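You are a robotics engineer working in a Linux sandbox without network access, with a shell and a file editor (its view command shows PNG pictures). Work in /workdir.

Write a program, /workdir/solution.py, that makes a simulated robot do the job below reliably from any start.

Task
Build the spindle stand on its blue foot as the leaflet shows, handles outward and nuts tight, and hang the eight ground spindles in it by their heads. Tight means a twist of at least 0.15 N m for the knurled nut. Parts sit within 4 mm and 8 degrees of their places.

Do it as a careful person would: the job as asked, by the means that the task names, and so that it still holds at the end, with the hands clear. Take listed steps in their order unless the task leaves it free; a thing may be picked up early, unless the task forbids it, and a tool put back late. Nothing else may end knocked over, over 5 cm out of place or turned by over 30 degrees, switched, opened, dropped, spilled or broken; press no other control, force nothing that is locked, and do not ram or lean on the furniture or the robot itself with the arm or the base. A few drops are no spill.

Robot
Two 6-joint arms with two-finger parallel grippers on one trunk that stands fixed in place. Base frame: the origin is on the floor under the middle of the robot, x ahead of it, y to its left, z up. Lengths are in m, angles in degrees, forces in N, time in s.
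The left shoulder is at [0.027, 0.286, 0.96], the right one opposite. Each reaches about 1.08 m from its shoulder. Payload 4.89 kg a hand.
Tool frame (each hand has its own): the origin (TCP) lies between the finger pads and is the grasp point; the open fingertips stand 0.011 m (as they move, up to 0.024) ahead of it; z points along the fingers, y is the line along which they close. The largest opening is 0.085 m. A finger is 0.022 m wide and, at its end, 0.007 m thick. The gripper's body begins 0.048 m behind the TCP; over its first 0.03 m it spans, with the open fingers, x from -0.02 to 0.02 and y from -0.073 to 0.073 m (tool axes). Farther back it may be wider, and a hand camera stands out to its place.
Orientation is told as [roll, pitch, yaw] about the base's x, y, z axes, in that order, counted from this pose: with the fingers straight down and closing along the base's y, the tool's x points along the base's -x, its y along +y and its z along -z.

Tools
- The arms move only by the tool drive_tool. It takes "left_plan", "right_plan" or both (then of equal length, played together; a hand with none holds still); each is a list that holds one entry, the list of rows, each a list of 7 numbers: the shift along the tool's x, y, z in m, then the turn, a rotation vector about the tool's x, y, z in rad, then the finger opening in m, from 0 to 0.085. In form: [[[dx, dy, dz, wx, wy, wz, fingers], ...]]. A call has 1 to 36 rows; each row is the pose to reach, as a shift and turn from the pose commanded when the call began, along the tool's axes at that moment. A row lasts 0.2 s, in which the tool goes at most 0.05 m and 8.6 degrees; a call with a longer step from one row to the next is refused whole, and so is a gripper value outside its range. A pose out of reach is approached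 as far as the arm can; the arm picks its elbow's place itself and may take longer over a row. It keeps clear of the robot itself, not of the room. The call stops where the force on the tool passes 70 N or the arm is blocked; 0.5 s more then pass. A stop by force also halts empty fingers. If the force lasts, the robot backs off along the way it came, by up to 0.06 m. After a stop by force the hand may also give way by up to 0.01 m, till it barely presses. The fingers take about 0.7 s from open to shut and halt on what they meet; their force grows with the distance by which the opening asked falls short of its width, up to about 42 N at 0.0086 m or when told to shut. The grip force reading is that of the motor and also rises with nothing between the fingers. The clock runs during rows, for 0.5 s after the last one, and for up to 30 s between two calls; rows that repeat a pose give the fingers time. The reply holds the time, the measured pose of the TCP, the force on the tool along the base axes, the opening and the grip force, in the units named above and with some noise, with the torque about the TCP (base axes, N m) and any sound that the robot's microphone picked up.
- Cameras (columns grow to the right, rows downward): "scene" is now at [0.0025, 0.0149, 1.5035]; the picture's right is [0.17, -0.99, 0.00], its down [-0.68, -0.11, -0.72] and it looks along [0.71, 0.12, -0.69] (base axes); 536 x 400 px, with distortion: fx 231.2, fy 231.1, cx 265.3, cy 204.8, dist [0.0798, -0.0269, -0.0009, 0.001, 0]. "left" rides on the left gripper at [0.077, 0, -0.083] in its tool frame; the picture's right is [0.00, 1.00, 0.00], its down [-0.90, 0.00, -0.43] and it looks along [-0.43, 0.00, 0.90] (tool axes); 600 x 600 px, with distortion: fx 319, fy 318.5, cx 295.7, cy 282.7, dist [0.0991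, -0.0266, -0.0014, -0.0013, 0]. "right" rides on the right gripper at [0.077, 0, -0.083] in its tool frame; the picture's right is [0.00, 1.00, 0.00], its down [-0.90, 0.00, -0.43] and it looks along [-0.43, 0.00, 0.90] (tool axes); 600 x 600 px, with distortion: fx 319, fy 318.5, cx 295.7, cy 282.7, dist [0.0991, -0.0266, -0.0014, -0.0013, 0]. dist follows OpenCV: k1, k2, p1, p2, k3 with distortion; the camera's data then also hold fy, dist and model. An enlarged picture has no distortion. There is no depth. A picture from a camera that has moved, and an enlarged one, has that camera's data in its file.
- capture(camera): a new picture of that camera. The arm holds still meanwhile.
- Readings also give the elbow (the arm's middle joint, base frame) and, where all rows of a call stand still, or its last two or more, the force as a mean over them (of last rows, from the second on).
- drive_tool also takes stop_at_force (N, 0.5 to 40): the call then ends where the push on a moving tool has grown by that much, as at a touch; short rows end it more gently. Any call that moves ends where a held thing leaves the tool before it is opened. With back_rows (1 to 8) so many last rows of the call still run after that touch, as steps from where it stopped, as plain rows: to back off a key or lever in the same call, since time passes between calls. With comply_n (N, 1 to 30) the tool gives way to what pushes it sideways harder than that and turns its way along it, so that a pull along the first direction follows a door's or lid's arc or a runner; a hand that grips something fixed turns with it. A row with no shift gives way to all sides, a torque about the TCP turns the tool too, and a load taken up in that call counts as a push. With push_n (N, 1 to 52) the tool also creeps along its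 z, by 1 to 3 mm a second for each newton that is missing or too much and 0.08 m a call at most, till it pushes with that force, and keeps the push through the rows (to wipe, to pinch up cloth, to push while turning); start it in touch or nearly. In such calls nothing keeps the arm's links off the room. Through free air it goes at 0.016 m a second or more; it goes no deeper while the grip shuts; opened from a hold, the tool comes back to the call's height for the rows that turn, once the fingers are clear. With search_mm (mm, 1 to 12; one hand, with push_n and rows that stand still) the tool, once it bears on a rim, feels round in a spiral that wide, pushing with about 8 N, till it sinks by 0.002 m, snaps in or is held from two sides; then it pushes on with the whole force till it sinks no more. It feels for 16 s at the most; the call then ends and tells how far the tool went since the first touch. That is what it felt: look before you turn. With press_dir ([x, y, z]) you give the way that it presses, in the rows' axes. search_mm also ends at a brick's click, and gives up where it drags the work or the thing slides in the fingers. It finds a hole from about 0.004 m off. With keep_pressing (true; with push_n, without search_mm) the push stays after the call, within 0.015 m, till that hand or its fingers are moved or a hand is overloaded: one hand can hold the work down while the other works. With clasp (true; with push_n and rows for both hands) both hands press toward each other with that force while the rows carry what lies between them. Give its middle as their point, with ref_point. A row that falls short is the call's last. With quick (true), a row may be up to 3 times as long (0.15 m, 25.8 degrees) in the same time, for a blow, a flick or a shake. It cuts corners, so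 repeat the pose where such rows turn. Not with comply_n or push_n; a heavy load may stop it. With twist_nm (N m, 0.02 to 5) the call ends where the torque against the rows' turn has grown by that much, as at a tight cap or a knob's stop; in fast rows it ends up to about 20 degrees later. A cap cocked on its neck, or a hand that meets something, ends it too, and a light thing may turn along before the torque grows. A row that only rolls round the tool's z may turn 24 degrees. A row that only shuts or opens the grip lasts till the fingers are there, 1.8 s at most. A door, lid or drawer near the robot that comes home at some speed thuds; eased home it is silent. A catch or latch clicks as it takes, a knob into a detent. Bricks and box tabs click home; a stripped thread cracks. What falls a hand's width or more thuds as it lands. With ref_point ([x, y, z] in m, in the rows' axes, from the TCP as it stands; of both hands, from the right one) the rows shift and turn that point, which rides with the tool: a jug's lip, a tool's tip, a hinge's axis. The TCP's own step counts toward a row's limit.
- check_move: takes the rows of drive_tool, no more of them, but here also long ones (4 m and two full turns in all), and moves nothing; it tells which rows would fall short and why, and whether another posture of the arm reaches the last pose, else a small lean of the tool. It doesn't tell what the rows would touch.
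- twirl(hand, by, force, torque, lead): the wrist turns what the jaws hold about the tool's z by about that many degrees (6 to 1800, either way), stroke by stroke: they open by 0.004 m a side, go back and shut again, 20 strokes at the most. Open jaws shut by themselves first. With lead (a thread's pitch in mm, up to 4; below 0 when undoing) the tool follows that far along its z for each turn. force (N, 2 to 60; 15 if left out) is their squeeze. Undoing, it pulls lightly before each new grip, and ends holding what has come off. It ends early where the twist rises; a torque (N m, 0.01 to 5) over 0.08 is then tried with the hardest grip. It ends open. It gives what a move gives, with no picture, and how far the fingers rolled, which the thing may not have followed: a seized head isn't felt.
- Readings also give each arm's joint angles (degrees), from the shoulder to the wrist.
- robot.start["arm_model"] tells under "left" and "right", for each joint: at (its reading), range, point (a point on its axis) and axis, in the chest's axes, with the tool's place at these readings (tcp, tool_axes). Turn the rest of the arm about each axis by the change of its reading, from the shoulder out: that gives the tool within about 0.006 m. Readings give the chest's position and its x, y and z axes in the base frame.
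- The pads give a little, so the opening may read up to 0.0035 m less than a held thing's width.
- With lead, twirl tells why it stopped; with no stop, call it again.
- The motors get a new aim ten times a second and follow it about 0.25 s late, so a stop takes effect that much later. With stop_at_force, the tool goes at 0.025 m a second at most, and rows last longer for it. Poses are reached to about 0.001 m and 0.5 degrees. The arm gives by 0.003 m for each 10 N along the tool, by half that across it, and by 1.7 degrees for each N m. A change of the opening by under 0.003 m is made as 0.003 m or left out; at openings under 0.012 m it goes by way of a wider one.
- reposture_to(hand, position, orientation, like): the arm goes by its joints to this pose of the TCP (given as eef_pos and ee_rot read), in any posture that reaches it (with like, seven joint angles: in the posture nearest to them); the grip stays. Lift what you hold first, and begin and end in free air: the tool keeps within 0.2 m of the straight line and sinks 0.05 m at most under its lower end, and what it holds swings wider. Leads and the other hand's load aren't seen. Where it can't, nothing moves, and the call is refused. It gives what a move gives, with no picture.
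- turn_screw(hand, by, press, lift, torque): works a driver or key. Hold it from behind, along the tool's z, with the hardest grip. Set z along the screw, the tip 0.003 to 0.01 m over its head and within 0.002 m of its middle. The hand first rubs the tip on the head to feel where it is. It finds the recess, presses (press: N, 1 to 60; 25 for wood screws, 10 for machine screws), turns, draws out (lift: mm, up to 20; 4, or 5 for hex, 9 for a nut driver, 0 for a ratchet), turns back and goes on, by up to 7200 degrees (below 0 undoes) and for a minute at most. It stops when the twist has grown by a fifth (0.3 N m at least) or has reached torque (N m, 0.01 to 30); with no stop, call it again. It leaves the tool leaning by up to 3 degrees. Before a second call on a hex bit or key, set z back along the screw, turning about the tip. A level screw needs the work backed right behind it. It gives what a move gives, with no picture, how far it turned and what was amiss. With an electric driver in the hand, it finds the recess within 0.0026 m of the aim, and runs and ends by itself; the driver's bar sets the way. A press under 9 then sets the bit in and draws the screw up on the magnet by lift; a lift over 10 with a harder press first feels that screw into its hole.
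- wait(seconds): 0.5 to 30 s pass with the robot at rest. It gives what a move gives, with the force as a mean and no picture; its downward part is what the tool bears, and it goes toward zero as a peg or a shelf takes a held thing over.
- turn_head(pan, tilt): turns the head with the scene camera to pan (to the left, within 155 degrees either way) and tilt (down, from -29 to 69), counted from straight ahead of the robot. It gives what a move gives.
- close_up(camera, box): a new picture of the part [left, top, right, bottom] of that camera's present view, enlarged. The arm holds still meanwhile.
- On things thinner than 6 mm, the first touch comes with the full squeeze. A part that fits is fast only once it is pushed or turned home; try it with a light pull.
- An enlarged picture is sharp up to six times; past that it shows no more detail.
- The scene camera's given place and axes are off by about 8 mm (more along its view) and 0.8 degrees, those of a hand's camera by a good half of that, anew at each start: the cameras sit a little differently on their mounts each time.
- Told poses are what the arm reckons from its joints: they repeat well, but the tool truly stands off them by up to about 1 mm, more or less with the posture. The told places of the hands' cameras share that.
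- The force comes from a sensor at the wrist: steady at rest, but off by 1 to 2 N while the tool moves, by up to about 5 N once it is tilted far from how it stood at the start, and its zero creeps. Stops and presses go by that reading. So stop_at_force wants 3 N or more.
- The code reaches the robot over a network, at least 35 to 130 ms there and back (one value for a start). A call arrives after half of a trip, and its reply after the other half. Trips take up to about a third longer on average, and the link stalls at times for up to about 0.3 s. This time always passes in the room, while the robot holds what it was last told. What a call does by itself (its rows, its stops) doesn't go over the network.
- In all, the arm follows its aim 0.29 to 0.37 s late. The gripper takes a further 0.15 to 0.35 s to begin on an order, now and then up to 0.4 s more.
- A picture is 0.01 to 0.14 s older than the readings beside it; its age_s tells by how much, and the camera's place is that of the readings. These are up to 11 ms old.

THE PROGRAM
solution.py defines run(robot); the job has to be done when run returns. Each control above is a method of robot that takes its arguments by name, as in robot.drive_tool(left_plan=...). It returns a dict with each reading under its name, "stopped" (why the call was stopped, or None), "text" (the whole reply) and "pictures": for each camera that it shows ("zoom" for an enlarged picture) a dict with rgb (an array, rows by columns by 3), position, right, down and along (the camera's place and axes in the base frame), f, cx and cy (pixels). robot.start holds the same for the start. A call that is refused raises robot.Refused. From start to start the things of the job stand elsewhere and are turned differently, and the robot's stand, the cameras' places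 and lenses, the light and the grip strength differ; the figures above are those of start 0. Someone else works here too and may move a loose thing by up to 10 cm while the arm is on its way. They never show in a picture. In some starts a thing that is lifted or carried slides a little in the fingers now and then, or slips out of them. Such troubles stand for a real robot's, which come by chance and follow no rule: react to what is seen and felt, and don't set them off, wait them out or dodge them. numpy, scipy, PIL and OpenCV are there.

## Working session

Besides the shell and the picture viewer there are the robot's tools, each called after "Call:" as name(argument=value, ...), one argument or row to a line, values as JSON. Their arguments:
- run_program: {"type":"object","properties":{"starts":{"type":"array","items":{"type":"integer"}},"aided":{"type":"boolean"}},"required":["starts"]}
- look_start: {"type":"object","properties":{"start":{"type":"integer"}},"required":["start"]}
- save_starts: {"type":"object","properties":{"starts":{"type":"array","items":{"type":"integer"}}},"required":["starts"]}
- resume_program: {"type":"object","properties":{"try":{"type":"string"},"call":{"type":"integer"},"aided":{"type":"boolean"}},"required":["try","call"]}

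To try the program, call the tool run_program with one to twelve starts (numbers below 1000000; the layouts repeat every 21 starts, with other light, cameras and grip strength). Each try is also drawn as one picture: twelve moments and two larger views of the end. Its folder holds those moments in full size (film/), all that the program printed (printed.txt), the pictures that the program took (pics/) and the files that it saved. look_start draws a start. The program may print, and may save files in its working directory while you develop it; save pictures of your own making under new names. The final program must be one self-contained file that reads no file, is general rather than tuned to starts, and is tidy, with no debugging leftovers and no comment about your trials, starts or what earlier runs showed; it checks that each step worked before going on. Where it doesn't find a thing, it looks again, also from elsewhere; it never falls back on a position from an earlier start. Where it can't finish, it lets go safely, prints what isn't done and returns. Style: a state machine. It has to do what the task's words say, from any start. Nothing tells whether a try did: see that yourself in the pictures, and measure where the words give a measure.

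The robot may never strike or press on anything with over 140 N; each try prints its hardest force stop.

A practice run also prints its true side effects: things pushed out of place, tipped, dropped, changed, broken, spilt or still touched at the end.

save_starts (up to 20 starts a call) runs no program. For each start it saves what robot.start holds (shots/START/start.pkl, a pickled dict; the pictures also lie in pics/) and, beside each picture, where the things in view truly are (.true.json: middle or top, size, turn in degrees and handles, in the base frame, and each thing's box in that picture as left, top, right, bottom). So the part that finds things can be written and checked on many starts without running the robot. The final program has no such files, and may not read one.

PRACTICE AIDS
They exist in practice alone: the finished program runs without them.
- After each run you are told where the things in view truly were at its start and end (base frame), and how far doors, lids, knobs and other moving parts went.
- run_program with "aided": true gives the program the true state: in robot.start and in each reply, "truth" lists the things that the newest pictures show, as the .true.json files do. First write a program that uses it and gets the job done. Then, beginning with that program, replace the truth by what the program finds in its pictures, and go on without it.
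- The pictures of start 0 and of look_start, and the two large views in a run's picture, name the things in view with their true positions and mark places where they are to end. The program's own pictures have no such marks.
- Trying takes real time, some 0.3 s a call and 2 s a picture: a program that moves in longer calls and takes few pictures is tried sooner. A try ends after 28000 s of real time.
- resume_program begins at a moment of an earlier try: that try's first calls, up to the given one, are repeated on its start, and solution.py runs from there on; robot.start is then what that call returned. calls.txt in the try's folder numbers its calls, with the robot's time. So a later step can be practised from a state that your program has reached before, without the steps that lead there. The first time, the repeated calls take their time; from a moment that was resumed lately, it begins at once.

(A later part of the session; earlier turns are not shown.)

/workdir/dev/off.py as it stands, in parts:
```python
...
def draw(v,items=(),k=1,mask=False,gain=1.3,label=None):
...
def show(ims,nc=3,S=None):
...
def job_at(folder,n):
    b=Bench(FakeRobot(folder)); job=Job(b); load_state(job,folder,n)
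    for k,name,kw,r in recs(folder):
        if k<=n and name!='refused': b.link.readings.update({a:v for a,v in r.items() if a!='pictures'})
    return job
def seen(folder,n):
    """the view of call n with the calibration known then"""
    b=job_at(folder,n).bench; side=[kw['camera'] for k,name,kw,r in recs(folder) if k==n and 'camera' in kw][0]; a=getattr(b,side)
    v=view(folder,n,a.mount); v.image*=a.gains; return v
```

```bash
cd /workdir && cat src/68_nuts.py
```

```text
# ---------------------------------------------------------------- step 5: the nuts

# A nut's frame lies in the middle of its knurl, z pointing away from the collar.
KNURL_RADIUS, KNURL_HALF, COLLAR_RADIUS, COLLAR_END = 0.011, 0.0055, 0.0078, 0.0105
NUT_RIMS = np.array([(KNURL_HALF, 0.0103), (KNURL_HALF - 0.0006, KNURL_RADIUS), (0.0006 - KNURL_HALF, KNURL_RADIUS),
                     (0.0005 - COLLAR_END, COLLAR_RADIUS), (-COLLAR_END, 0.0073)])
NUT_WIDTH, NUT_OPENING = 2 * KNURL_RADIUS, 0.03
NUT_UNDER_TOOL = fingertip_lead(NUT_WIDTH) - KNURL_HALF + 0.0005
SNUG, TIGHT, FIRM = 0.1, 0.17, 0.26
STEEP = -0.7


def nut_shape(eye):
    """The rims of a nut that show from the eye, and the sides of its knurl."""
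    def arc(z, radius, count, least):
        rim = circle(z * Z, radius, count)
        return rim[rim.across @ unit(level(eye)) > least]

    parts = [rod_outline(eye, KNURL_RADIUS, -KNURL_HALF, KNURL_HALF, 3)]
    steep = abs(unit(eye)[2])
    if steep < 0.2:
        parts += [arc(KNURL_HALF, 0.0106, 32, 0), arc(-KNURL_HALF, 0.0106, 32, 0), arc(-COLLAR_END, 0.0075, 24, 0.3)]
    elif eye[2] > 0:
        parts += [arc(KNURL_HALF, 0.0106, 32, -2), arc(KNURL_HALF, 0.0037, 24, -2), arc(-0.005, KNURL_RADIUS, 32, 0.2)]
    else:
        parts += [arc(-COLLAR_END, 0.0075, 24, -2), arc(-COLLAR_END, 0.0037, 24, -2),
                  arc(-KNURL_HALF, 0.0106, 32, -0.6), arc(0.005, KNURL_RADIUS, 32, 0.2)]
    return joined(parts)


def nut_reach(axes, normals):
    """How far a nut stands out from its middle along each normal, for each direction of its axis."""
    along = (axes @ normals.T)[..., None]
    return (along * NUT_RIMS[:, 0] + np.sqrt(np.maximum(1 - along ** 2, 0)) * NUT_RIMS[:, 1]).max(-1)


def brass_outline(view, near, radius):
    """The planes through the camera that touch the brass thing near a place, or None."""
    scale, middle = view.pixels_per_metre(near), view.project(near)
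    rows, columns = np.indices(view.clear.shape)
    away = np.hypot(columns - middle[0], rows - middle[1])
    mask = is_brass(view.smooth(0.0002 * scale)) & (away < radius * scale) & (view.clear > 0)
    size = max(int(0.0012 * scale), 2)
    mask = cv2.morphologyEx(mask.astype(np.uint8), cv2.MORPH_OPEN, np.ones((size | 1,) * 2, np.uint8))
    labels = cv2.connectedComponents(mask)[1]
    counts = np.bincount(labels[(away < 0.012 * scale) & (labels > 0)], minlength=1)
    return touching_planes(view, labels == counts.argmax()) if counts.max() > (0.008 * scale) ** 2 else None


def nut_guesses(views, near):
    """Some unlike poses of a nut whose outline fits the brass in the pictures, the best first."""
    axes = all_directions(2000)
    for radius in (0.024, 0.016):
        outlines = [planes for planes in (brass_outline(view, near, radius) for view in views) if planes is not None]
        if len(outlines) < 2:
            return []
        planes = np.vstack(outlines)
        middles, misfits = fit_between(planes, nut_reach(axes, planes[:, :3]), 0.0004)
        near = middles[misfits.argmin()]
    guesses = []
    for _ in range(6):
        best = misfits.argmin()
        guesses.append((Pose(middles[best], rotation(swing(Z, axes[best]))), misfits[best]))
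        misfits[axes @ axes[best] > 0.88] = np.inf
    return guesses


def face_marks(view, nut):
    """The share of the nut's face that is not plain in a picture, as it should be."""
    eye = nut.inverse()(view.pose.p)
    if abs(unit(eye)[2]) < 0.35:
        return 0.0
    z, radii = (KNURL_HALF, np.arange(0.0048, 0.0097, 0.0004)) if eye[2] > 0 else (-COLLAR_END, (0.0048, 0.0055, 0.0062))
    pixels = view.project(nut(np.array([circle(z * Z, radius, 24).points for radius in radii])))
    brightness = np.log(sample(view.smooth(1), pixels).mean(-1) + 8)
    return float((np.ptp(brightness, axis=0) > 0.2).mean())


def fit_nut(views, near):
    """The pose of the nut near a place, and how well the pictures bear it out."""
    best = (None, 0.0)
    for guess, misfit in nut_guesses(views, near):
        nut = refine(views, nut_shape, guess, leeway(0.001, 0.001, 0.001, 6, 6), (0.0012, 0.0007))
        marks = np.mean([face_marks(view, nut) for view in views])
        score = agreement(views, nut_shape, nut, 0.0004) - 500 * misfit - 0.3 * marks
        note("    nut guess", guess.R[:, 2], round(misfit * 1e3, 2), "->", nut.R[:, 2], round(marks, 2), round(score, 2))
        if score > best[1]:
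            best = (nut, score)
    return best


def for_nuts(bench, view):
    """The picture, with the plate's yellow made grey and the nuts on their studs left out."""
    red, blue, _ = tints(view.smooth(1))
    plate = view.covered(bench.stand(box_corners(0.12, 0.076, PLATE_TOP - 0.012, PLATE_TOP + 0.005))) & (red - blue < 1.08)
    view.image[plate] = view.image[plate].mean(-1, keepdims=True)
    for corner in bench.nuts_on:
        view.hide(nut_seat(bench.stand, corner)(box_corners(0.015, 0.015, -0.013, 0.012)))
    return view


def brass_spots(bench, view, centre, half):
    """The places on the bench or on the plate at which a picture shows a nut-sized patch of brass."""
    plan = Plan(at_height(centre, bench.top + 0.018), half, 0.002)
    brass = (plan.votes([for_nuts(bench, view)], is_brass) > 0).astype(np.float32)
    filled, spots = cv2.GaussianBlur(brass, (0, 0), 3), []
    off_table = np.abs(plan.points[..., 0] - bench.rack.p[0]) > 0.22
    filled[off_table | (cv2.dilate(cv2.blur(brass, (25, 25)), np.ones((15, 15))) > 0.6)] = 0
    while filled.max() > 0.4 and len(spots) < 8:
        low = plan.points.reshape(-1, 3)[filled.argmax()]
        high = view.at_height(view.project(low), bench.stand.p[2] + HANDLE_TOP)
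        spots.append(high if (np.abs(bench.stand.inverse()(high))[:2] < [0.11, 0.064]).all() else low)
        filled[np.linalg.norm(plan.points - low, axis=-1) < 0.019] = 0
    return spots


def survey_nuts(bench):
    """Look for the loose nuts: on and round the rack, then farther off."""
    missing = len(CORNERS) - len(bench.nuts_on)
    bench.loose_nuts = []
    for arm, target, sides in ((bench.right, bench.rack([-0.06, 0, 0]), FROM_THE_FRONT),
                               (bench.left, bench.stand([0, -0.03, 0]), FROM_THE_FRONT + FROM_LOW_DOWN),
                               (bench.right, bench.rack([0.08, -0.05, 0]), FROM_ALL_ROUND),
                               (bench.left, bench.stand([-0.05, 0.08, 0]), FROM_ALL_ROUND)):
        for view in bench.views(bench.call_up(arm), target, 0.33, sides):
            if arm is bench.right:
                bench.follow_rack(view)
            for spot in brass_spots(bench, view, target, 0.3):
                if all(norm(level(spot - nut.p)) > 0.018 for nut in bench.loose_nuts + bench.false_nuts):
                    bench.loose_nuts.append(Pose(spot))
            note("nuts", [nut.p for nut in bench.loose_nuts])
            if len(bench.loose_nuts) >= missing:
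                return
        if bench.loose_nuts:
            return
    bench.false_nuts = []
    raise Setback("no nut was found")


def measure_nut(bench, arm, near):
    """The pose of the nut near a place, from enlarged pictures taken from three sides."""
    views = []
    for lean, turn in ((30, 45), (0, 0), (30, -45), (15, 90), (15, -90), (45, 0), (45, 25), (45, -25)):
        if bench.vantage(arm, near, 0.17, lean, turn) is None:
            continue
        bench.visit(arm, near, 0.17, lean=lean, turn=turn)
        views.append(for_nuts(bench, arm.look_at([near], 50)))
        nut, score = fit_nut(views, near) if len(views) > 2 else (None, 0.0)
        if score > 0.5:
            note("nut", nut.p, nut.R[:, 2], nut.tilt, score)
            return nut
    bench.false_nuts.append(Pose(near))
    raise Setback("the nut could not be made out")


def standing_flat(bench, arm, nut):
    """The nut's pose on the left arm's reckoning if it stands upright on a level place, else None."""
    height = nut.p[2] - COLLAR_END - arm.top
    support = min((0.0, TRAY_FLOOR, BOARD_HEIGHT, BOARD_HEIGHT + BLOCK_HEIGHT, FOOT_HEIGHT + PLATE_TOP),
                  key=lambda level: abs(level - height))
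    if nut.tilt < 8 and abs(support - height) < 0.003:
        return Pose(at_height(nut.p, bench.top + support + COLLAR_END))
    return None


def screwing_grasp(bench, nut):
    """The left hand's grasp from straight above on an upright nut, or None if there is no room or reach."""
    arm, place = bench.left, nut.p + NUT_UNDER_TOOL * Z
    turns = np.arange(-90, 91, 15)
    grasps = [Pose(place, tool_axes(arm.bearing(place) + turn)) for turn in turns]
    gaps = room(grasps, NUT_OPENING, among_nuts(bench, arm)) * [not arm.failed_at(grasp) for grasp in grasps]
    best = (np.minimum(gaps, 0.005) - 1e-5 * np.abs(turns)).argmax()
    return grasps[best] if gaps[best] > 0.002 and bench.allows(arm, grasps[best], grasps[best].shifted(0.06 * Z)) else None


def nut_grasps(bench, arm, nut):
    """The grasps on a nut for which there is room, each as a pose, the width gripped and a cost."""
    axis = nut.R[:, 2]
    first = unit(np.cross(axis, Z)) if 5 < nut.tilt < 175 else unit(np.cross(axis, X))
    ways = [(about(axis, spin) @ first, nut.p, NUT_WIDTH) for spin in range(0, 360, 15)]
    ways += [(side * axis, nut([0, 0, (KNURL_HALF - COLLAR_END) / 2]), KNURL_HALF + COLLAR_END) for side in (-1, 1)]
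    grasps, things = [], among_nuts(bench, arm)
    for across, middle, width in ways:
        poses, costs = [], []
        for lean, bite, aside in product(range(-60, 61, 10), (0.001, 0.0035, 0.006), (0, -0.004, 0.004)):
            ahead = about(across, lean) @ unit(across[2] * across - Z)
            if abs(across[2]) < 0.6 and ahead[2] < -0.45 and (bite > 0.003 or abs(ahead @ axis) > 0.7):
                axes = np.column_stack([np.cross(across, ahead), across, ahead])
                poses.append(Pose(middle + axes @ [aside, 0, bite - fingertip_lead(width)], axes))
                costs.append((1 + ahead[2]) + 20 * (ahead[2] > STEEP) + 40 * (0.006 - bite) + 20 * abs(aside))
        if poses:
            gaps = room(poses, width + NUT_OPENING - NUT_WIDTH, things)
            grasps += [(pose, width, cost + cramp(gap)) for pose, cost, gap in zip(poses, costs, gaps)
                       if gap > 0.0008 and not arm.failed_at(pose)]
    return grasps


def landing_cost(before, after):
    """How bad it is to let a nut go at a tilt, given the tilt at which it lay; None where it may fall any way."""
    if after < 26:
        return (after / 22) ** 2
    if 80 < after < 108:
        return (3 if before > 115 else 8) + ((after - 92) / 14) ** 2
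    return 12 if after > 160 else None


def set_down_pose(bench, arm, held, width, lean):
    """Where the hand, at a lean, can set its nut down on the rack for the left hand to take; or None."""
    axis = tool_axes(0, lean, 180) @ held.R[:, 2]
    low = nut_reach(axis[None], -Z[None])[0, 0]
    rack, things = Pose(at_height(bench.rack.p, arm.top + BOARD_HEIGHT), bench.rack.R), among_nuts(bench, arm)
    spots = [rack([x, y, 0]) for y in (0.06, 0.112, 0.0, -0.06) for x in (-0.046, -0.078)]
    if axis[2] > 0.8:
        spots += [rack([0, y, BLOCK_HEIGHT]) for y in (0.06, 0.0, -0.06)]
    choices = []
    for spot in spots:
        upright = Pose(at_height(spot, spot[2] - arm.top + bench.top + COLLAR_END))
        if any(norm(level(spot - nut.p)) < 0.036 for nut in bench.loose_nuts):
            continue
        if axis[2] > 0.8 and screwing_grasp(bench, upright) is None:
            continue
        axes = [tool_axes(rack.yaw + head, lean, 180) for head in range(0, 360, 15)]
        poses = [Pose(spot + (low + 0.001) * Z - R @ held.p, R) for R in axes]
        gaps = room(poses, width + NUT_OPENING - NUT_WIDTH, things)
        choices += [(cramp(gap) + 0.01 * len(choices) / 24, pose) for gap, pose in zip(gaps, poses) if gap > 0.001]
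    for _, pose in sorted(choices, key=lambda choice: choice[0]):
        if bench.allows(arm, pose, pose.shifted(0.05 * Z)):
            return pose
    return None


def plan_turning(bench, arm, nut):
    """The grasp and the setting down that bring a nut nearest to standing upright."""
    plans = []
    for grasp, width, cost in nut_grasps(bench, arm, nut):
        held = grasp.inverse() @ nut
        for lean in range(-40, 81, 5):
            landing = landing_cost(nut.tilt, angle_between(tool_axes(0, lean, 180) @ held.R[:, 2], Z))
            if landing is not None:
                plans.append((cost + landing + (lean / 70) ** 2, grasp, width, held, lean))
    reached, placed = {}, {}
    for cost, grasp, width, held, lean in sorted(plans, key=lambda plan: plan[0]):
        if id(grasp) not in reached:
            reached[id(grasp)] = bench.allows(arm, grasp, grasp.shifted(-0.03 * grasp.R[:, 2]), grasp.shifted(0.05 * Z))
        kind = (lean, *np.round(np.r_[held.p * 1000, held.R[:, 2] * 10]))
        if reached[id(grasp)] and kind not in placed and len(placed) < 150:
            placed[kind] = set_down_pose(bench, arm, held, width, lean)
            if placed[kind] is not None:
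                note("plan", round(cost, 2), "pick", grasp.R[:, 2], width, held.p * 1e3, "place lean", lean, placed[kind].R[:, 2], bench.rack.inverse()((placed[kind] @ held).p), (placed[kind] @ held).tilt, len(placed))
                return grasp, width, placed[kind]
    raise Setback("there is no way to take hold of the nut")


def turn_nut(bench, arm, nut):
    """Take a nut and set it down nearer to upright, within the left hand's reach; returns where."""
    grasp, width, place = plan_turning(bench, arm, nut)
    opening = width + NUT_OPENING - NUT_WIDTH
    bench.go(arm, grasp.shifted(-0.03 * grasp.R[:, 2]), opening)
    seen = sight(arm.look_at([nut.p], 50), nut_shape, nut, unit(nut.p - arm.pose(CAMERA)), "nut")
    take(arm, grasp.shifted(seen.p - nut.p), 0.03, width, slack=0.003)
    held = arm.pose.inverse() @ seen
    lift(arm, 0.04 * (Z if grasp.R[2, 2] < STEEP else -grasp.R[:, 2]), "nut")
    bench.go(arm, place.shifted(0.03 * Z))
    check_hold(arm, width, "nut")
    arm.settle(place.shifted(0.005 * Z), held.p, within=0.001)
    arm.shift(-0.009 * Z, step=0.002, stop_at_force=4)
    note("set down", (arm.pose.p - place.p) * 1e3, arm.force)
    spot = (arm.pose @ held).p
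    arm.grip(opening + 0.002)
    arm.shift(0.035 * unit(Z - arm.pose.R[:, 2]), step=0.01)
    return spot


def fetch_nut(bench, nut):
    """Take an upright nut from above with the left hand; returns its pose in the hand."""
    arm, grasp = bench.left, screwing_grasp(bench, nut)
    bench.go(arm, grasp.shifted(0.03 * Z), NUT_OPENING)
    seen = sight(arm.look_at([nut.p], 50), nut_shape, nut, Z, "nut")
    take(arm, grasp.shifted(seen.p - nut.p), 0.03, NUT_WIDTH)
    held = arm.pose.inverse() @ Pose(seen.p, arm.pose.R @ FINGERS_DOWN)
    lift(arm, 0.03 * Z, "nut")
    return held


def nut_seat(stand, corner):
    """The pose of a nut that is screwed home."""
    return stand @ Pose(CORNERS[corner] + (HANDLE_TOP + COLLAR_END) * Z)


def nut_on_stud(view, seat):
    """How high over its seat a picture shows a nut on the stud, or None."""
    fits = [follow([view], nut_shape, seat.shifted(height * Z), 0, 0, leeway(0.0005, 0.0005, 0.002))
            for height in np.arange(0, 0.0121, 0.003)]
    nut, share = max(fits, key=lambda fit: fit[1])
    note("nut on stud", (nut.p - seat.p) * 1e3, share)
    return nut.p[2] - seat.p[2] if share > 0.6 else None


def set_nut(bench, held, corner):
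    """Lower the nut in the hand onto a stud, and keep hold of it."""
    arm = bench.left

    def seat():
        return nut_seat(bench.stand, corner).p

    def hand_over(height):
        return Pose(seat() + height * Z, about(Z, arm.bearing(seat()))) @ held.inverse()

    stud = STUD_TIP - HANDLE_TOP
    bench.go(arm, hand_over(stud + 0.015))
    for _ in range(4):
        check_hold(arm, NUT_WIDTH, "nut")
        bench.follow_plate(arm.look())
        nut = arm.pose @ held
        nut, share = follow([arm.look_at([nut.p], 50)], nut_shape, nut, 0, 0, leeway(0.001, 0.0005))
        note("nut in hand", (nut.p - (arm.pose @ held).p) * 1e3, share)
        held = arm.pose.inverse() @ nut
        arm.settle(hand_over(stud + 0.002), held.p, within=0.0003)
        arm.shift(-(stud + 0.002) * Z, step=0.003, stop_at_force=5)
        note("on stud", ((arm.pose @ held).p - seat()) * 1e3, arm.force)
        if ((arm.pose @ held).p - seat())[2] < stud - 0.005:
            return
        arm.move(hand_over(stud + 0.015), step=0.01)
    raise Setback("the nut would not go over the stud")


def regrip_nut(bench, corner):
    """Take hold of a nut that is on its stud already; returns how high over its seat it is."""
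    arm, seat = bench.left, nut_seat(bench.stand, corner)
    grasp = Pose(seat.p + NUT_UNDER_TOOL * Z, tool_axes(arm.bearing(seat.p)))
    bench.go(arm, grasp.shifted(0.04 * Z), NUT_OPENING)
    bench.follow_plate(arm.look())
    moved = nut_seat(bench.stand, corner)
    height = nut_on_stud(arm.look_at([moved.p], 50), moved)
    if height is None:
        raise Setback("there is no nut on the stud")
    take(arm, grasp.shifted(moved.p - seat.p + height * Z), 0.025, NUT_WIDTH)
    return height


def run_down(arm):
    """Twirl the nut in the hand down its stud until the twist rises, and rise from it."""
    for _ in range(3):
        stopped = arm.link.call("twirl", hand=arm.side, by=1800, force=25, torque=SNUG, lead=1)["stopped"]
        note("twirled", arm.link.readings["fingers rolled"], stopped)
        if stopped:
            break
    arm.opening = arm.width
    arm.shift(0.04 * Z)


def pull_tight(arm):
    """Twist the nut in the hand in slow strokes, firmly unless the fingers slip; returns whether it is tight."""
    start = arm.pose
    stroke = [start @ Pose(np.zeros(3), about(Z, 1.5 * (row + 1))) for row in range(MOST_ROWS)]
    for torque in (FIRM, FIRM, TIGHT, TIGHT, TIGHT):
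        stopped = arm.play(stroke, twist_nm=torque)
        note("pulled", torque, bool(stopped), turn_between(start, arm.pose))
        if stopped and "torque grew" in stopped:
            return True
        arm.grip(NUT_OPENING)
        arm.move(start)
        arm.grip(0)
    return False


def tighten_nut(bench, corner):
    """Screw a nut down its stud until it is tight."""
    arm = bench.left
    if not holds(arm, NUT_WIDTH):
        regrip_nut(bench, corner)
    for _ in range(3):
        run_down(arm)
        if regrip_nut(bench, corner) < 0.0025 and pull_tight(arm):
            arm.grip(NUT_OPENING)
            arm.shift(0.04 * Z)
            return
    raise Setback("the nut is not tight")
```

```bash
cd /workdir && cat src/80_review.py src/90_job.py; cat dev/all.py dev/quick.py dev/inject.py dev/x3.py dev/off.py
```

```text
# ---------------------------------------------------------------- looking over the stand


def stand_by_plate(bench, view):
    """The stand's pose if a picture shows the plate lying on its legs, else None."""
    middle, shape = bench.stand(PLATE_TOP * Z), plate_with(bench.handles_on, bench.spindles_in)
    plate, score = find_flat([view], is_yellow, [(0.0, 0.0, 0.085, 0.064)], middle, 0.2, 0.004,
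                             bench.stand.yaw + np.arange(-90, 90, 3), 0.012)
    plate, share = follow([view], shape, plate, 0.027, 3, leeway(0.002, 0.002, yaw=1))
    note("stand by yellow", score, plate.p, plate.yaw, share)
    return plate @ Pose(-PLATE_TOP * Z) if score > 0.5 and share > 0.42 else None


def locate_stand(bench, arm):
    """Find the stand again, wherever it has got to, and see whether the plate lies on it."""
    for view in bench.views(arm, bench.stand(0.06 * Z), 0.33):
        stand = stand_by_plate(bench, view) if len(bench.legs_in) == len(CORNERS) else None
        if stand is not None:
            bench.stand, bench.plate_on = stand, True
            return
        foot = None if bench.plate_on else bench.foot_in(view, bench.stand.p, 0.3)
        if foot is not None:
            bench.stand = Pose(at_height(foot.p, bench.stand.p[2]), about(Z, foot.yaw))
            return
    raise Setback("the stand was not found")


def sits(views, shape, place):
    """Whether the pictures show a part in its place."""
    pose, share = follow(views, shape, place, 0, 0, leeway(0.0005, 0.0005, 0.002))
    note("  sits", shape.__name__, (pose.p - place.p) * 1e3, share)
    return share > 0.55 and norm(pose.p - place.p) < 0.0035


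def review_legs(bench, arm):
    """Take stock of the legs that stand in their sockets."""
    views = [bench.view(arm, bench.stand(0.06 * Z), 0.3, lean=lean, turn=turn) for lean, turn in ((20, -25), (35, 25))]
    bench.legs_in = [k for k in range(len(CORNERS)) if sits(views, leg_shape, bench.stand @ leg_place(k))]


def parts_at_end(bench, view, end):
    """The parts that a picture shows in their places at one end of the plate."""
    plate = bench.stand @ Pose(PLATE_TOP * Z)
    plate = follow([view], plate_with(bench.handles_on, bench.spindles_in), plate, 0.005, 0, leeway(0.002, 0.002))[0]
    stand = plate @ Pose(-PLATE_TOP * Z)
    marks = handle_place(stand, end)([[x, y, z] for x, z in ((-0.005, 0), (0.005, 0), (0.0335, -0.003))
                                      for y in np.linspace(-0.02, 0.02, 7)])
    found = {("handle", end)} if is_green(sample(view.image, view.project(marks))).mean() > 0.85 else set()
    found |= {("nut", k) for k, corner in enumerate(CORNERS)
              if corner[0] * end > 0 and nut_on_stud(view, nut_seat(stand, k)) is not None}
    return found | {("spindle", k) for k, hole in enumerate(HOLES)
                    if hole[0] * end > 0 and hangs(view, stand(hole + PLATE_TOP * Z))}


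def review_top(bench, arm):
    """Take stock of the parts on the plate; one that seems to be missing is looked for from other sides."""
    expected = {*product(["handle"], bench.handles_on), *product(["nut"], bench.nuts_on),
                *product(["spindle"], bench.spindles_in)}
    found = set()
    for lean, turn in ((0, 0), (20, 35), (20, -35)):
        for end in HANDLE_ENDS:
            bench.visit(arm, bench.stand([0.06 * end, 0, PLATE_TOP]), 0.22, lean=lean, turn=turn)
            view = arm.look_at(bench.stand([[x * end, y, HANDLE_TOP] for x in (0, 0.135) for y in (-0.065, 0.065)]))
            found |= parts_at_end(bench, view, end)
        if expected <= found:
            break
    bench.handles_on, bench.nuts_on, bench.spindles_in = (sorted(k for name, k in found if name == kind)
                                                          for kind in ("handle", "nut", "spindle"))
    bench.nuts_tight = [k for k in bench.nuts_on if k in bench.nuts_tight]


def review_stand(bench, arm):
    """Take stock of the parts that are in their places."""
    locate_stand(bench, arm)
    if bench.plate_on:
        review_top(bench, arm)
    elif len(bench.legs_in) < len(CORNERS):
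        review_legs(bench, arm)
    note("review", bench.legs_in, bench.plate_on, bench.handles_on, bench.nuts_on, bench.nuts_tight, bench.spindles_in)


# ---------------------------------------------------------------- the state machine

MOST_SETBACKS, MOST_TURNINGS = 7, 4


class State(Enum):
    SURVEY = auto()
    PLACE_FOOT = auto()
    CALIBRATE_RIGHT = auto()
    FETCH_LEG = auto()
    PICK_UP_LEG = auto()
    SEAT_LEG = auto()
    FETCH_PLATE = auto()
    SEAT_PLATE = auto()
    FETCH_HANDLE = auto()
    SEAT_HANDLE = auto()
    FIND_NUT = auto()
    TURN_NUT = auto()
    FETCH_NUT = auto()
    SET_NUT = auto()
    TIGHTEN_NUT = auto()
    FETCH_SPINDLE = auto()
    PICK_UP_SPINDLE = auto()
    PASS_SPINDLE = auto()
    HANG_SPINDLE = auto()
    RECOVER = auto()
    INSPECT = auto()
    GIVE_UP = auto()
    FINISH = auto()
    END = auto()


# The states that begin with a part in a hand: which hand, and how wide the part is there.
CARRYING = {State.SEAT_LEG: ("left", LEG_SIDE), State.SEAT_PLATE: ("left", PLATE_THICKNESS),
            State.SEAT_HANDLE: ("left", BAR_WIDTH), State.SET_NUT: ("left", NUT_WIDTH),
            State.PASS_SPINDLE: ("right", SHANK_WIDTH), State.HANG_SPINDLE: ("left", HEAD_WIDTH)}


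class Job:
    """Each state is a method that does one step, checks it, and returns the next state."""

    def __init__(self, bench):
        self.bench = bench
        self.state = State.SURVEY
        self.failures, self.turnings = [], 0
        self.least_lacking = np.inf
        self.foot_placed = self.right_calibrated = self.legs_found = False
        self.held = self.end = self.nut = self.nut_near = self.turner = None

    def run(self):
        while self.state is not State.END:
            checkpoint(self)
            try:
                self.state = getattr(self, self.state.name.lower())()
            except Exception as setback:
                note(setback if isinstance(setback, Setback) else __import__("traceback").format_exc())
                print(f"{self.state.name}: {setback}")
                self.state = self.after_setback()

    def after_setback(self):
        if self.state in (State.GIVE_UP, State.FINISH):
            return State.END
        self.failures.append(self.failures[-1] if self.state is State.RECOVER else self.state)
        self.turnings = 0
        return State.RECOVER if len(self.failures) <= MOST_SETBACKS else State.GIVE_UP

    def left_to_do(self):
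        """The steps in the leaflet's order, each with its first state and how many parts it still lacks."""
        bench = self.bench
        return [(State.PLACE_FOOT, "foot", int(not self.foot_placed)),
                (State.FETCH_LEG, "leg", len(CORNERS) - len(bench.legs_in)),
                (State.FETCH_PLATE, "plate", int(not bench.plate_on)),
                (State.FETCH_HANDLE, "handle", len(HANDLE_ENDS) - len(bench.handles_on)),
                (State.TIGHTEN_NUT, "tightening", len(bench.nuts_on) - len(bench.nuts_tight)),
                (State.FIND_NUT, "nut", len(CORNERS) - len(bench.nuts_on)),
                (State.FETCH_SPINDLE, "spindle", len(HOLES) - len(bench.spindles_in))]

    def next_step(self):
        steps = [(state, count) for state, _, count in self.left_to_do() if count]
        lacking = sum(count for _, count in steps)
        if lacking < self.least_lacking:
            self.least_lacking, self.failures, self.turnings = lacking, [], 0
            self.bench.left.failed_grasps, self.bench.right.failed_grasps = [], []
        if self.foot_placed and not self.right_calibrated:
            return State.CALIBRATE_RIGHT
        return steps[0][0] if steps else State.INSPECT

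    def count_turning(self, name):
        self.turnings += 1
        if self.turnings > MOST_TURNINGS:
            raise Setback(f"the {name} would not come to lie as it should")

    # -- getting ready

    def survey(self):
        bench = self.bench
        bench.call_up(bench.left)
        bench.find_foot()
        bench.call_up(bench.right)
        bench.find_rack()
        bench.standing_legs = [bench.rack @ slot for slot in LEG_SLOTS]
        bench.stand = bench.calibrate(bench.call_up(bench.left))
        return self.next_step()

    def place_foot(self):
        bench = self.bench
        bench.call_up(bench.left)
        measure_foot(bench)
        pivot, goal = place_for_foot(bench, [bench.view(bench.left, bench.stand(-FOOT_HEIGHT * Z) - 0.03 * X, 0.45)])
        for _ in range(4):
            if norm(bench.stand.p - goal.p) < 0.012 and abs(wrap(bench.stand.yaw - goal.yaw)) < 6:
                self.foot_placed = True
                return self.next_step()
            slide_foot(bench, pivot, goal)
            measure_foot(bench)
        raise Setback("the foot would not go to its place")

    def calibrate_right(self):
        self.bench.calibrate(self.bench.call_up(self.bench.right))
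        self.right_calibrated = True
        return self.next_step()

    # -- the leaflet's steps

    def fetch_leg(self):
        bench = self.bench
        bench.call_up(bench.left)
        if not self.legs_found:
            find_legs(bench)
            self.legs_found = True
            if len(bench.standing_legs) + len(bench.legs_in) < len(CORNERS):
                return State.PICK_UP_LEG
        if not bench.standing_legs:
            raise Setback("no leg was found")
        self.held = fetch_leg(bench)
        return State.SEAT_LEG

    def pick_up_leg(self):
        """Take a leg that lies about; where it lies badly, lay it down elsewhere first."""
        leg = find_rod(self.bench, LEG)
        if leg is None:
            return State.FETCH_LEG
        self.held = fetch_lying_leg(self.bench, leg)
        if self.held is not None:
            return State.SEAT_LEG
        self.count_turning("leg")
        move_rod(self.bench, LEG, leg)
        return State.PICK_UP_LEG

    def seat_leg(self):
        corner = first_missing(range(len(CORNERS)), self.bench.legs_in)
        seat_leg(self.bench, self.held, corner)
        self.bench.legs_in.append(corner)
        return self.next_step()

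    def fetch_plate(self):
        self.bench.call_up(self.bench.left)
        self.held = fetch_plate(self.bench)
        return State.SEAT_PLATE

    def seat_plate(self):
        seat_plate(self.bench, self.held)
        self.bench.plate_on = True
        return self.next_step()

    def fetch_handle(self):
        self.bench.call_up(self.bench.left)
        self.held, self.end = fetch_handle(self.bench)
        return State.SEAT_HANDLE

    def seat_handle(self):
        seat_handle(self.bench, self.held, self.end)
        self.bench.handles_on.append(self.end)
        return self.next_step()

    def find_nut(self):
        bench = self.bench
        if self.nut_near is None:
            survey_nuts(bench)
            bench.loose_nuts.sort(key=lambda nut: nut.p[1])
            self.nut_near = bench.loose_nuts.pop().p
        near, self.nut_near = self.nut_near, None
        self.turner = bench.call_up(bench.nearer_arm(near))
        self.nut = measure_nut(bench, self.turner, near)
        upright = standing_flat(bench, self.turner, self.nut)
        if upright is None or screwing_grasp(bench, upright) is None:
            return State.TURN_NUT
        self.nut = upright
        return State.FETCH_NUT

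    def turn_nut(self):
        self.count_turning("nut")
        self.nut_near = turn_nut(self.bench, self.turner, self.nut)
        return State.FIND_NUT

    def fetch_nut(self):
        self.bench.call_up(self.bench.left)
        self.held = fetch_nut(self.bench, self.nut)
        return State.SET_NUT

    def set_nut(self):
        corner = first_missing(range(len(CORNERS)), self.bench.nuts_on)
        set_nut(self.bench, self.held, corner)
        self.bench.nuts_on.append(corner)
        return State.TIGHTEN_NUT

    def tighten_nut(self):
        corner = first_missing(self.bench.nuts_on[::-1], self.bench.nuts_tight)
        tighten_nut(self.bench, corner)
        self.bench.nuts_tight.append(corner)
        return self.next_step()

    def fetch_spindle(self):
        bench = self.bench
        bench.go(bench.left, Pose(bench.stand([-0.02, -0.05, 0.3]), tool_axes()))
        find_spindles(bench)
        astray = len(bench.racked_spindles) + len(bench.spindles_in) < len(HOLES)
        # After setbacks, a spindle that lies about and the next one in the rack are tried by turns.
        if not bench.racked_spindles or astray and len(self.failures) % 2:
            return State.PICK_UP_SPINDLE
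        self.held = fetch_spindle(bench)
        return State.PASS_SPINDLE

    def pick_up_spindle(self):
        """Take a spindle that lies about; where it lies badly, lay it into the rack first."""
        spindle = find_rod(self.bench, SPINDLE)
        if spindle is None:
            raise Setback("a spindle was not found")
        self.held = fetch_lying_spindle(self.bench, spindle)
        if self.held is not None:
            return State.PASS_SPINDLE
        self.count_turning("spindle")
        move_rod(self.bench, SPINDLE, spindle)
        return State.FETCH_SPINDLE

    def pass_spindle(self):
        self.held = pass_spindle(self.bench, self.held)
        return State.HANG_SPINDLE

    def hang_spindle(self):
        hole = first_missing(range(len(HOLES)), self.bench.spindles_in)
        hang_spindle(self.bench, self.held, hole)
        self.bench.spindles_in.append(hole)
        return self.next_step()

    # -- checks, setbacks and the end

    def inspect(self):
        """Look the finished stand over."""
        review_stand(self.bench, self.bench.call_up(self.bench.left))
        if self.next_step() is not State.INSPECT:
            raise Setback("a part is not in its place")
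        return State.FINISH

    def empty_hand(self, arm):
        """Lay down what a hand carries: a leg or a spindle where it can be taken again, else where it came from."""
        bench, failed = self.bench, self.failures[-1]
        if arm.opening or arm.width < 0.003 or failed in (State.PLACE_FOOT, State.TIGHTEN_NUT):
            return
        if norm(arm.pose.p - arm.last_grasp.p) > 0.01:
            bench.clear(arm, keep_hold=True)
            rod = {State.SEAT_LEG: LEG, State.HANG_SPINDLE: SPINDLE}.get(failed)
            try:
                set_down(bench, arm, resting_pose(bench, arm, rod, self.held) if rod else arm.last_grasp)
            except Setback:
                bench.put_down(arm)

    def recover(self):
        """Get the hands clear, look at the stand again, and go on from what is found."""
        bench, failed, self.legs_found = self.bench, self.failures[-1], False
        side, width = CARRYING.get(failed, (None, 0.0))
        carrier = getattr(bench, side) if side and holds(getattr(bench, side), width) else None
        if self.failures.count(failed) % 2 == 0:
            carrier = None
        for arm in (bench.left, bench.right):
            if arm is not carrier:
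                self.empty_hand(arm)
            bench.clear(arm, keep_hold=arm is carrier)
        if failed is State.SURVEY:
            return State.SURVEY
        if not self.right_calibrated:
            bench.call_up(bench.left)
            measure_foot(bench)
            return State.PLACE_FOOT
        if carrier is None:
            bench.call_up(bench.right)
            bench.find_rack()
            review_stand(bench, bench.call_up(bench.left))
            return self.next_step()
        if carrier is bench.left:
            bench.stand_aside(carrier)
            locate_stand(bench, bench.right)
            bench.park(bench.right)
        return failed

    def give_up(self):
        print("Not done:", ", ".join(f"{count} x {name}" for _, name, count in self.left_to_do() if count) or "the last check")
        for arm in (self.bench.left, self.bench.right):
            self.empty_hand(arm)
        return State.FINISH

    def finish(self):
        for arm in (self.bench.left, self.bench.right):
            self.bench.clear(arm)
            self.bench.park(arm)
        return State.END


def run(robot):
    Job(Bench(robot)).run()
def run(robot):
    Job(begin(robot)).run()
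def quick_tighten(bench, corner):
    arm = bench.left
    bench.link.call("twirl", hand="left", by=200, force=15, torque=TIGHT, lead=1)
    arm.opening = arm.width
    arm.shift(0.04 * Z)
def run(robot):
    globals()['tighten_nut'] = quick_tighten
    real = nut_on_stud
    globals()['nut_on_stud'] = lambda view, seat: None if real(view, seat) is None else 0.0
    Job(begin(robot)).run()
# ---- injected drops (development only)
START = int(os.getcwd().split('start')[-1]) if 'start' in os.getcwd() else 0
INJ = dict(side=None, rows=0)
_drive = Arm.drive
def inj_drive(self, poses, origin=None, **options):
    moving = any(norm(p.p - self.pose.p) > 0.002 for p in poses)
    if INJ['side'] == self.side and self.opening == 0 and self.width > 0.004 and moving:
        if INJ['rows'] < len(poses) or 'stop_at_force' in options:
            k = min(INJ['rows'], len(poses) - 1) if 'stop_at_force' not in options else 0
            INJ['side'] = None
            use = poses[:k + 2] if 'stop_at_force' not in options else [self.pose] * 2
            use = use + use[-1:] * 2
            plan = self.plan(use, origin or self.pose)
            for row in plan[self.side + '_plan'][0][k:]: row[6] = min(self.width + 0.022, 0.085)
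            self.link.call('drive_tool', **plan)
            note('INJECTED', self.side, self.pose.p)
            self.opening = min(self.width, 0.085)
            self.link.call('wait', seconds=1.5)
            self.load = NO_LOAD
            raise Setback('injected drop')
        INJ['rows'] -= len(poses)
    return _drive(self, poses, origin, **options)
Arm.drive = inj_drive
def step(job):
    checkpoint(job)
    try: job.state = getattr(job, job.state.name.lower())()
    except Exception as e:
        if not isinstance(e, Setback): note(__import__('traceback').format_exc())
        print(f'{job.state.name}: {e}'); job.state = job.after_setback()
def until(job, *states):
    while job.state not in states + (State.END,): step(job)

def quick_tighten(bench, corner):
    arm = bench.left
    bench.link.call("twirl", hand="left", by=200, force=15, torque=TIGHT, lead=1)
    arm.opening = arm.width
    arm.shift(0.04 * Z)
def quick():
    globals()['tighten_nut'] = quick_tighten
    real = nut_on_stud
    globals()['nut_on_stud'] = lambda view, seat: None if real(view, seat) is None else 0.0
def skip(*names):
    real = Job.left_to_do
    Job.left_to_do = lambda self: [(s, n, 0 if n in names else c) for s, n, c in real(self)]
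def campaign(job, sched, most=1500):
    """sched: state -> list of None or (side, lo, hi), used up one per visit"""
    rng = np.random.default_rng(START); n0 = _rec.n
    while job.state is not State.END and _rec.n - n0 < most:
        todo = sched.get(job.state)
        if todo and INJ['side'] is None:
            t = todo.pop(0)
            if t: INJ.update(side=t[0], rows=int(rng.integers(t[1], t[2]))); note('ARMED', INJ)
        was = job.state; step(job)
        if job.state is State.RECOVER or was in (State.SEAT_LEG, State.SEAT_PLATE, State.SEAT_HANDLE, State.SET_NUT, State.PASS_SPINDLE, State.HANG_SPINDLE): INJ['side'] = None
    b = job.bench
    _b.print('RESULT', b.legs_in, b.plate_on, b.handles_on, b.nuts_on, b.spindles_in)
def run(robot):
    job = Job(begin(robot)); S = State; L = 'left'; R = 'right'
    group = 'ABC'[START % 3]
    if group == 'A':
        skip('nut', 'spindle')
        campaign(job, {S.FETCH_LEG: [None, (L, 2, 24), None, None, (L, 8, 24)] if START % 2 else [(L, 8, 24), None, None, None, (L, 2, 24)], S.FETCH_PLATE: [(L, 12, 24)], S.FETCH_HANDLE: [(L, 5, 24)]}, 900)
    elif group == 'B':
        skip('spindle'); quick()
        campaign(job, {S.FETCH_PLATE: [(L, 18, 36)], S.FETCH_HANDLE: [None, (L, 5, 24)], S.SET_NUT: [(L, 9, 18), None, (L, 7, 16), None, (L, 4, 12)]}, 900)
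    else:
        skip('nut')
        campaign(job, {S.FETCH_SPINDLE: [(R, 2, 18), None, None, None, None, (R, 5, 18)], S.HANG_SPINDLE: [None, (L, 2, 18), None, None, None, (L, 6, 20)]}, 900)
"""offline helpers: exec the sources, load recorded views"""
import glob,sys,time
exec(''.join(open(f).read() for f in sorted(glob.glob('/workdir/src/*.py')))+open('/workdir/dev/tail.py').read())
_cache={}
def recs(folder):
    if folder not in _cache: _cache[folder]=records(folder)
    return _cache[folder]
def view(folder,n,mount=np.zeros(6),side=None):
    acc={}
    for k,name,kw,r in recs(folder):
        acc.update(r)
        if k==n and r.get('pictures'):
            side=side or kw.get('camera'); r=with_pics(folder,acc)
            pic=r['pictures'].get('zoom') or r['pictures'][side]
            if side=='scene': v=View(pic)
            else:
                tool=Pose(r[side+'_eef_pos'],Rotation.from_euler('xyz',r[side+'_ee_rot'],degrees=True).as_matrix()@FINGERS_DOWN)
                v=View(pic,mount,1.0,tool,r[side+'_width'])
            v.reply=r; return v
def oldview(f,mount=np.zeros(6),side='left'):
    pic,r,_=pickle.load(open(f'/workdir/runs/{f}.pkl','rb'))
    tool=Pose(r[side+'_eef_pos'],Rotation.from_euler('xyz',r[side+'_ee_rot'],degrees=True).as_matrix()@FINGERS_DOWN)
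    return View(pic,mount,1.0,tool,r[side+'_width'])
def draw(v,items=(),k=1,mask=False,gain=1.3,label=None):
    im=np.clip(v.image*gain,0,255).astype(np.uint8)
    if mask: im[cv2.morphologyEx(v.clear,cv2.MORPH_GRADIENT,np.ones((2,2),np.uint8))>0]=(0,255,255)
    im=cv2.resize(im,None,fx=k,fy=k,interpolation=cv2.INTER_CUBIC)
    for j,it in enumerate(items):
        P=seen_from(v,it[0],it[1]).placed(it[1]).points if isinstance(it,tuple) else np.reshape(it,(-1,3))
        for u in np.clip(v.project(P),-1e3,1e4): cv2.circle(im,(int(round(((u[0]+.5)*k-.5)*16)),int(round(((u[1]+.5)*k-.5)*16))),16,[(255,0,0),(0,255,0),(255,0,255)][j%3],-1,cv2.LINE_AA,4)
    im=np.ascontiguousarray(im[::-1,::-1])
    if label: cv2.putText(im,str(label),(4,16),0,0.5,(255,255,255),1)
    return im
def show(ims,nc=3,S=None):
    S=S or max(max(i.shape[:2]) for i in ims); a=[]
    for im in ims:
        if im.ndim==2: im=np.dstack([im]*3)
        im=np.clip(im,0,255).astype(np.uint8); k=S/max(im.shape[:2])
        if k!=1: im=cv2.resize(im,None,fx=k,fy=k,interpolation=cv2.INTER_AREA if k<1 else cv2.INTER_CUBIC)
        c=np.zeros((S,S,3),np.uint8); c[:im.shape[0],:im.shape[1]]=im[:S,:S]; a.append(c)
    while len(a)%nc: a.append(np.zeros((S,S,3),np.uint8))
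    cv2.imwrite('/workdir/pics/m.png',np.vstack([np.hstack(a[i:i+nc]) for i in range(0,len(a),nc)])[:,:,::-1])
M0=np.r_[np.array([-2.8112,3.3612,-6.7835])/1000,np.radians([0.3903,0.1759,0.4389])]
def crop(v,items,point,half=30,k=6,gain=1.5):
    im=draw(v,items,k=k,gain=gain); u=v.project(point); x,y=(im.shape[1]-u[0]*k,im.shape[0]-u[1]*k)
    return im[max(0,int(y-half*k)):int(y+half*k),max(0,int(x-half*k)):int(x+half*k)]
def calls(folder,a,b,side='left'):
    for k,name,kw,r in recs(folder):
        if a<=k<=b:
            pl=[len(v[0]) for n,v in kw.items() if n.endswith('_plan')]
            sd=[n[:-5] for n in kw if n.endswith('_plan')]; sd=sd[0] if sd else side
            o={n:v for n,v in kw.items() if not n.endswith('_plan')}
            print(k,name,sd if pl else '',pl or '',o or '',*([r['clock'],r[sd+'_eef_pos'],r[sd+'_ee_rot'],'F',r[sd+'_force'],'w',r[sd+'_width'],r[sd+'_joint angles']] if sd+'_eef_pos' in r else []),extra(r)[:160] if name!='close_up' else '')
def truths(folder,a,b,word=''):
    for k,name,kw,r in recs(folder):
        if a<=k<=b and r.get('truth') and r.get('pictures'):
            print(k,[(t['name'].split()[-1],t['centre'],t['yaw'],t['tilt']) for t in r['truth'] if word in t['name']])
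class FakeRobot:
    Refused=Exception
    def __init__(s,folder): s.start=with_pics(folder,recs(folder)[0][3])
def job_at(folder,n):
    b=Bench(FakeRobot(folder)); job=Job(b); load_state(job,folder,n)
    for k,name,kw,r in recs(folder):
        if k<=n and name!='refused': b.link.readings.update({a:v for a,v in r.items() if a!='pictures'})
    return job
def seen(folder,n):
    """the view of call n with the calibration known then"""
    b=job_at(folder,n).bench; side=[kw['camera'] for k,name,kw,r in recs(folder) if k==n and 'camera' in kw][0]; a=getattr(b,side)
    v=view(folder,n,a.mount); v.image*=a.gains; return v
```

```bash
cd /workdir && sed -n 1,200p runs/029_start63/log.txt | grep -n -E "^#(7[0-9]|8[0-9]|9[0-9]|10[0-5]) |==" | head -40; grep -h "leg in hand" runs/02[5-9]_start*/log.txt | awk '{print $5, $7}' | sort -n | awk '{s=$1; if (s<-4||s>4) print}' | head -60
```

```text
1:== #0 SURVEY t=0 real=0 cpu=0
11:== #30 PLACE_FOOT t=49 real=53 cpu=8
15:== #48 CALIBRATE_RIGHT t=81 real=87 cpu=10
23:== #68 FETCH_LEG t=118 real=127 cpu=16
24:#73 legs [ 0.7715 -0.1821  0.7491] 1.5007 0.5787 [0.8148 0.9074 0.9259 0.9259]
25:#76 leg [ 0.616  -0.0099  0.    ] 0.8889
26:#81 leg in hand -1.0 0.3861 0.7059
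27:== #81 SEAT_LEG t=143 real=154 cpu=17
28:#84 leg in hand -26.0 0.3215 0.1176
29:#86 hover [-0.3002 -0.0679  0.    ] 0.7344
30:#86 leg in hand -28.0 0.5549 0.0
31:#91 down True [-0.7416 -0.6608  4.4988] [-2.8 -1.3  2.3]
32:#92 touch [-0.918   0.9046 -0.0106] 0.2449 1.0
33:#98 down True [0.8256 0.4072 0.2281] [-1.7  4.1  1.6]
34:#99 touch [1.0708 0.2214 0.0016] 0.3462 1.0
35:#105 down True [-0.6693 -0.0368 -0.2047] [1.8 2.5 1.3]
50:== #141 RECOVER t=243 real=296 cpu=19
52:== #149 SEAT_LEG t=267 real=326 cpu=20
78:== #209 RECOVER t=417 real=562 cpu=21
88:== #232 FETCH_LEG t=468 real=640 cpu=23
92:== #241 PICK_UP_LEG t=479 real=659 cpu=27
96:== #270 SEAT_LEG t=539 real=749 cpu=36
99:== #273 RECOVER t=545 real=758 cpu=36
107:== #290 FETCH_LEG t=570 real=793 cpu=38
111:== #299 PICK_UP_LEG t=582 real=814 cpu=42
115:== #328 SEAT_LEG t=641 real=894 cpu=50
124:== #348 FETCH_LEG t=668 real=945 cpu=51
127:== #357 SEAT_LEG t=684 real=968 cpu=51
137:== #378 FETCH_LEG t=711 real=1013 cpu=52
140:== #386 SEAT_LEG t=726 real=1031 cpu=52
143:== #389 RECOVER t=732 real=1040 cpu=52
151:== #406 FETCH_LEG t=758 real=1071 cpu=54
155:== #415 PICK_UP_LEG t=769 real=1088 cpu=58
160:== #453 PICK_UP_LEG t=849 real=1187 cpu=68
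164:== #482 SEAT_LEG t=909 real=1251 cpu=76
173:== #500 FETCH_LEG t=933 real=1284 cpu=77
176:== #508 SEAT_LEG t=948 real=1301 cpu=78
184:== #519 FETCH_PLATE t=964 real=1324 cpu=78
190:== #536 SEAT_PLATE t=992 real=1352 cpu=79
194:== #545 RECOVER t=1004 real=1368 cpu=80
-28.0 0.0
-28.0 0.0
-26.0 0.1176
-26.0 0.1176
-24.0 0.6667
-20.0 0.0
-15.0 0.7059
-10.0 0.0588
-9.0 0.0294
-5.0 0.9706
10.0 1.0
13.0 1.0
17.0 0.9412
19.0 0.9706
24.0 0.7647
```

```bash
cd /workdir && grep -H "leg in hand" runs/02[5-9]_start*/log.txt | awk '{s=$5; if (s<-4||s>4) print}'; cat > dev/l1.py <<'E'
exec(open('dev/off.py').read())
f='029_start63'
ims=[]
for n in (81,84,86):
    v=seen(f,n); job=job_at(f,n); leg=v.tool@job.held
    ims.append(draw(v,[(held_leg,leg)],label=n))
show(ims)
E
python3 dev/l1.py
```

```text
runs/025_start45/log.txt:#147 leg in hand -10.0 0.1294 0.0588
runs/025_start45/log.txt:#149 leg in hand -24.0 0.1854 0.6667
runs/028_start11/log.txt:#143 leg in hand 24.0 0.2915 0.7647
runs/028_start45/log.txt:#137 leg in hand -9.0 0.6058 0.0294
runs/028_start45/log.txt:#139 leg in hand 10.0 0.5638 1.0
runs/029_start63/log.txt:#84 leg in hand -26.0 0.3215 0.1176
runs/029_start63/log.txt:#86 leg in hand -28.0 0.5549 0.0
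runs/029_start63/log.txt:#152 leg in hand -26.0 0.36 0.1176
runs/029_start63/log.txt:#154 leg in hand -28.0 0.1454 0.0
runs/029_start63/log.txt:#487 leg in hand -5.0 0.3875 0.9706
runs/029_start64/log.txt:#86 leg in hand -20.0 0.4445 0.0
runs/029_start64/log.txt:#88 leg in hand 19.0 0.2366 0.9706
runs/029_start64/log.txt:#225 leg in hand -15.0 0.2308 0.7059
runs/029_start64/log.txt:#227 leg in hand 13.0 0.22 1.0
runs/029_start68/log.txt:#267 leg in hand 17.0 0.2875 0.9412
```

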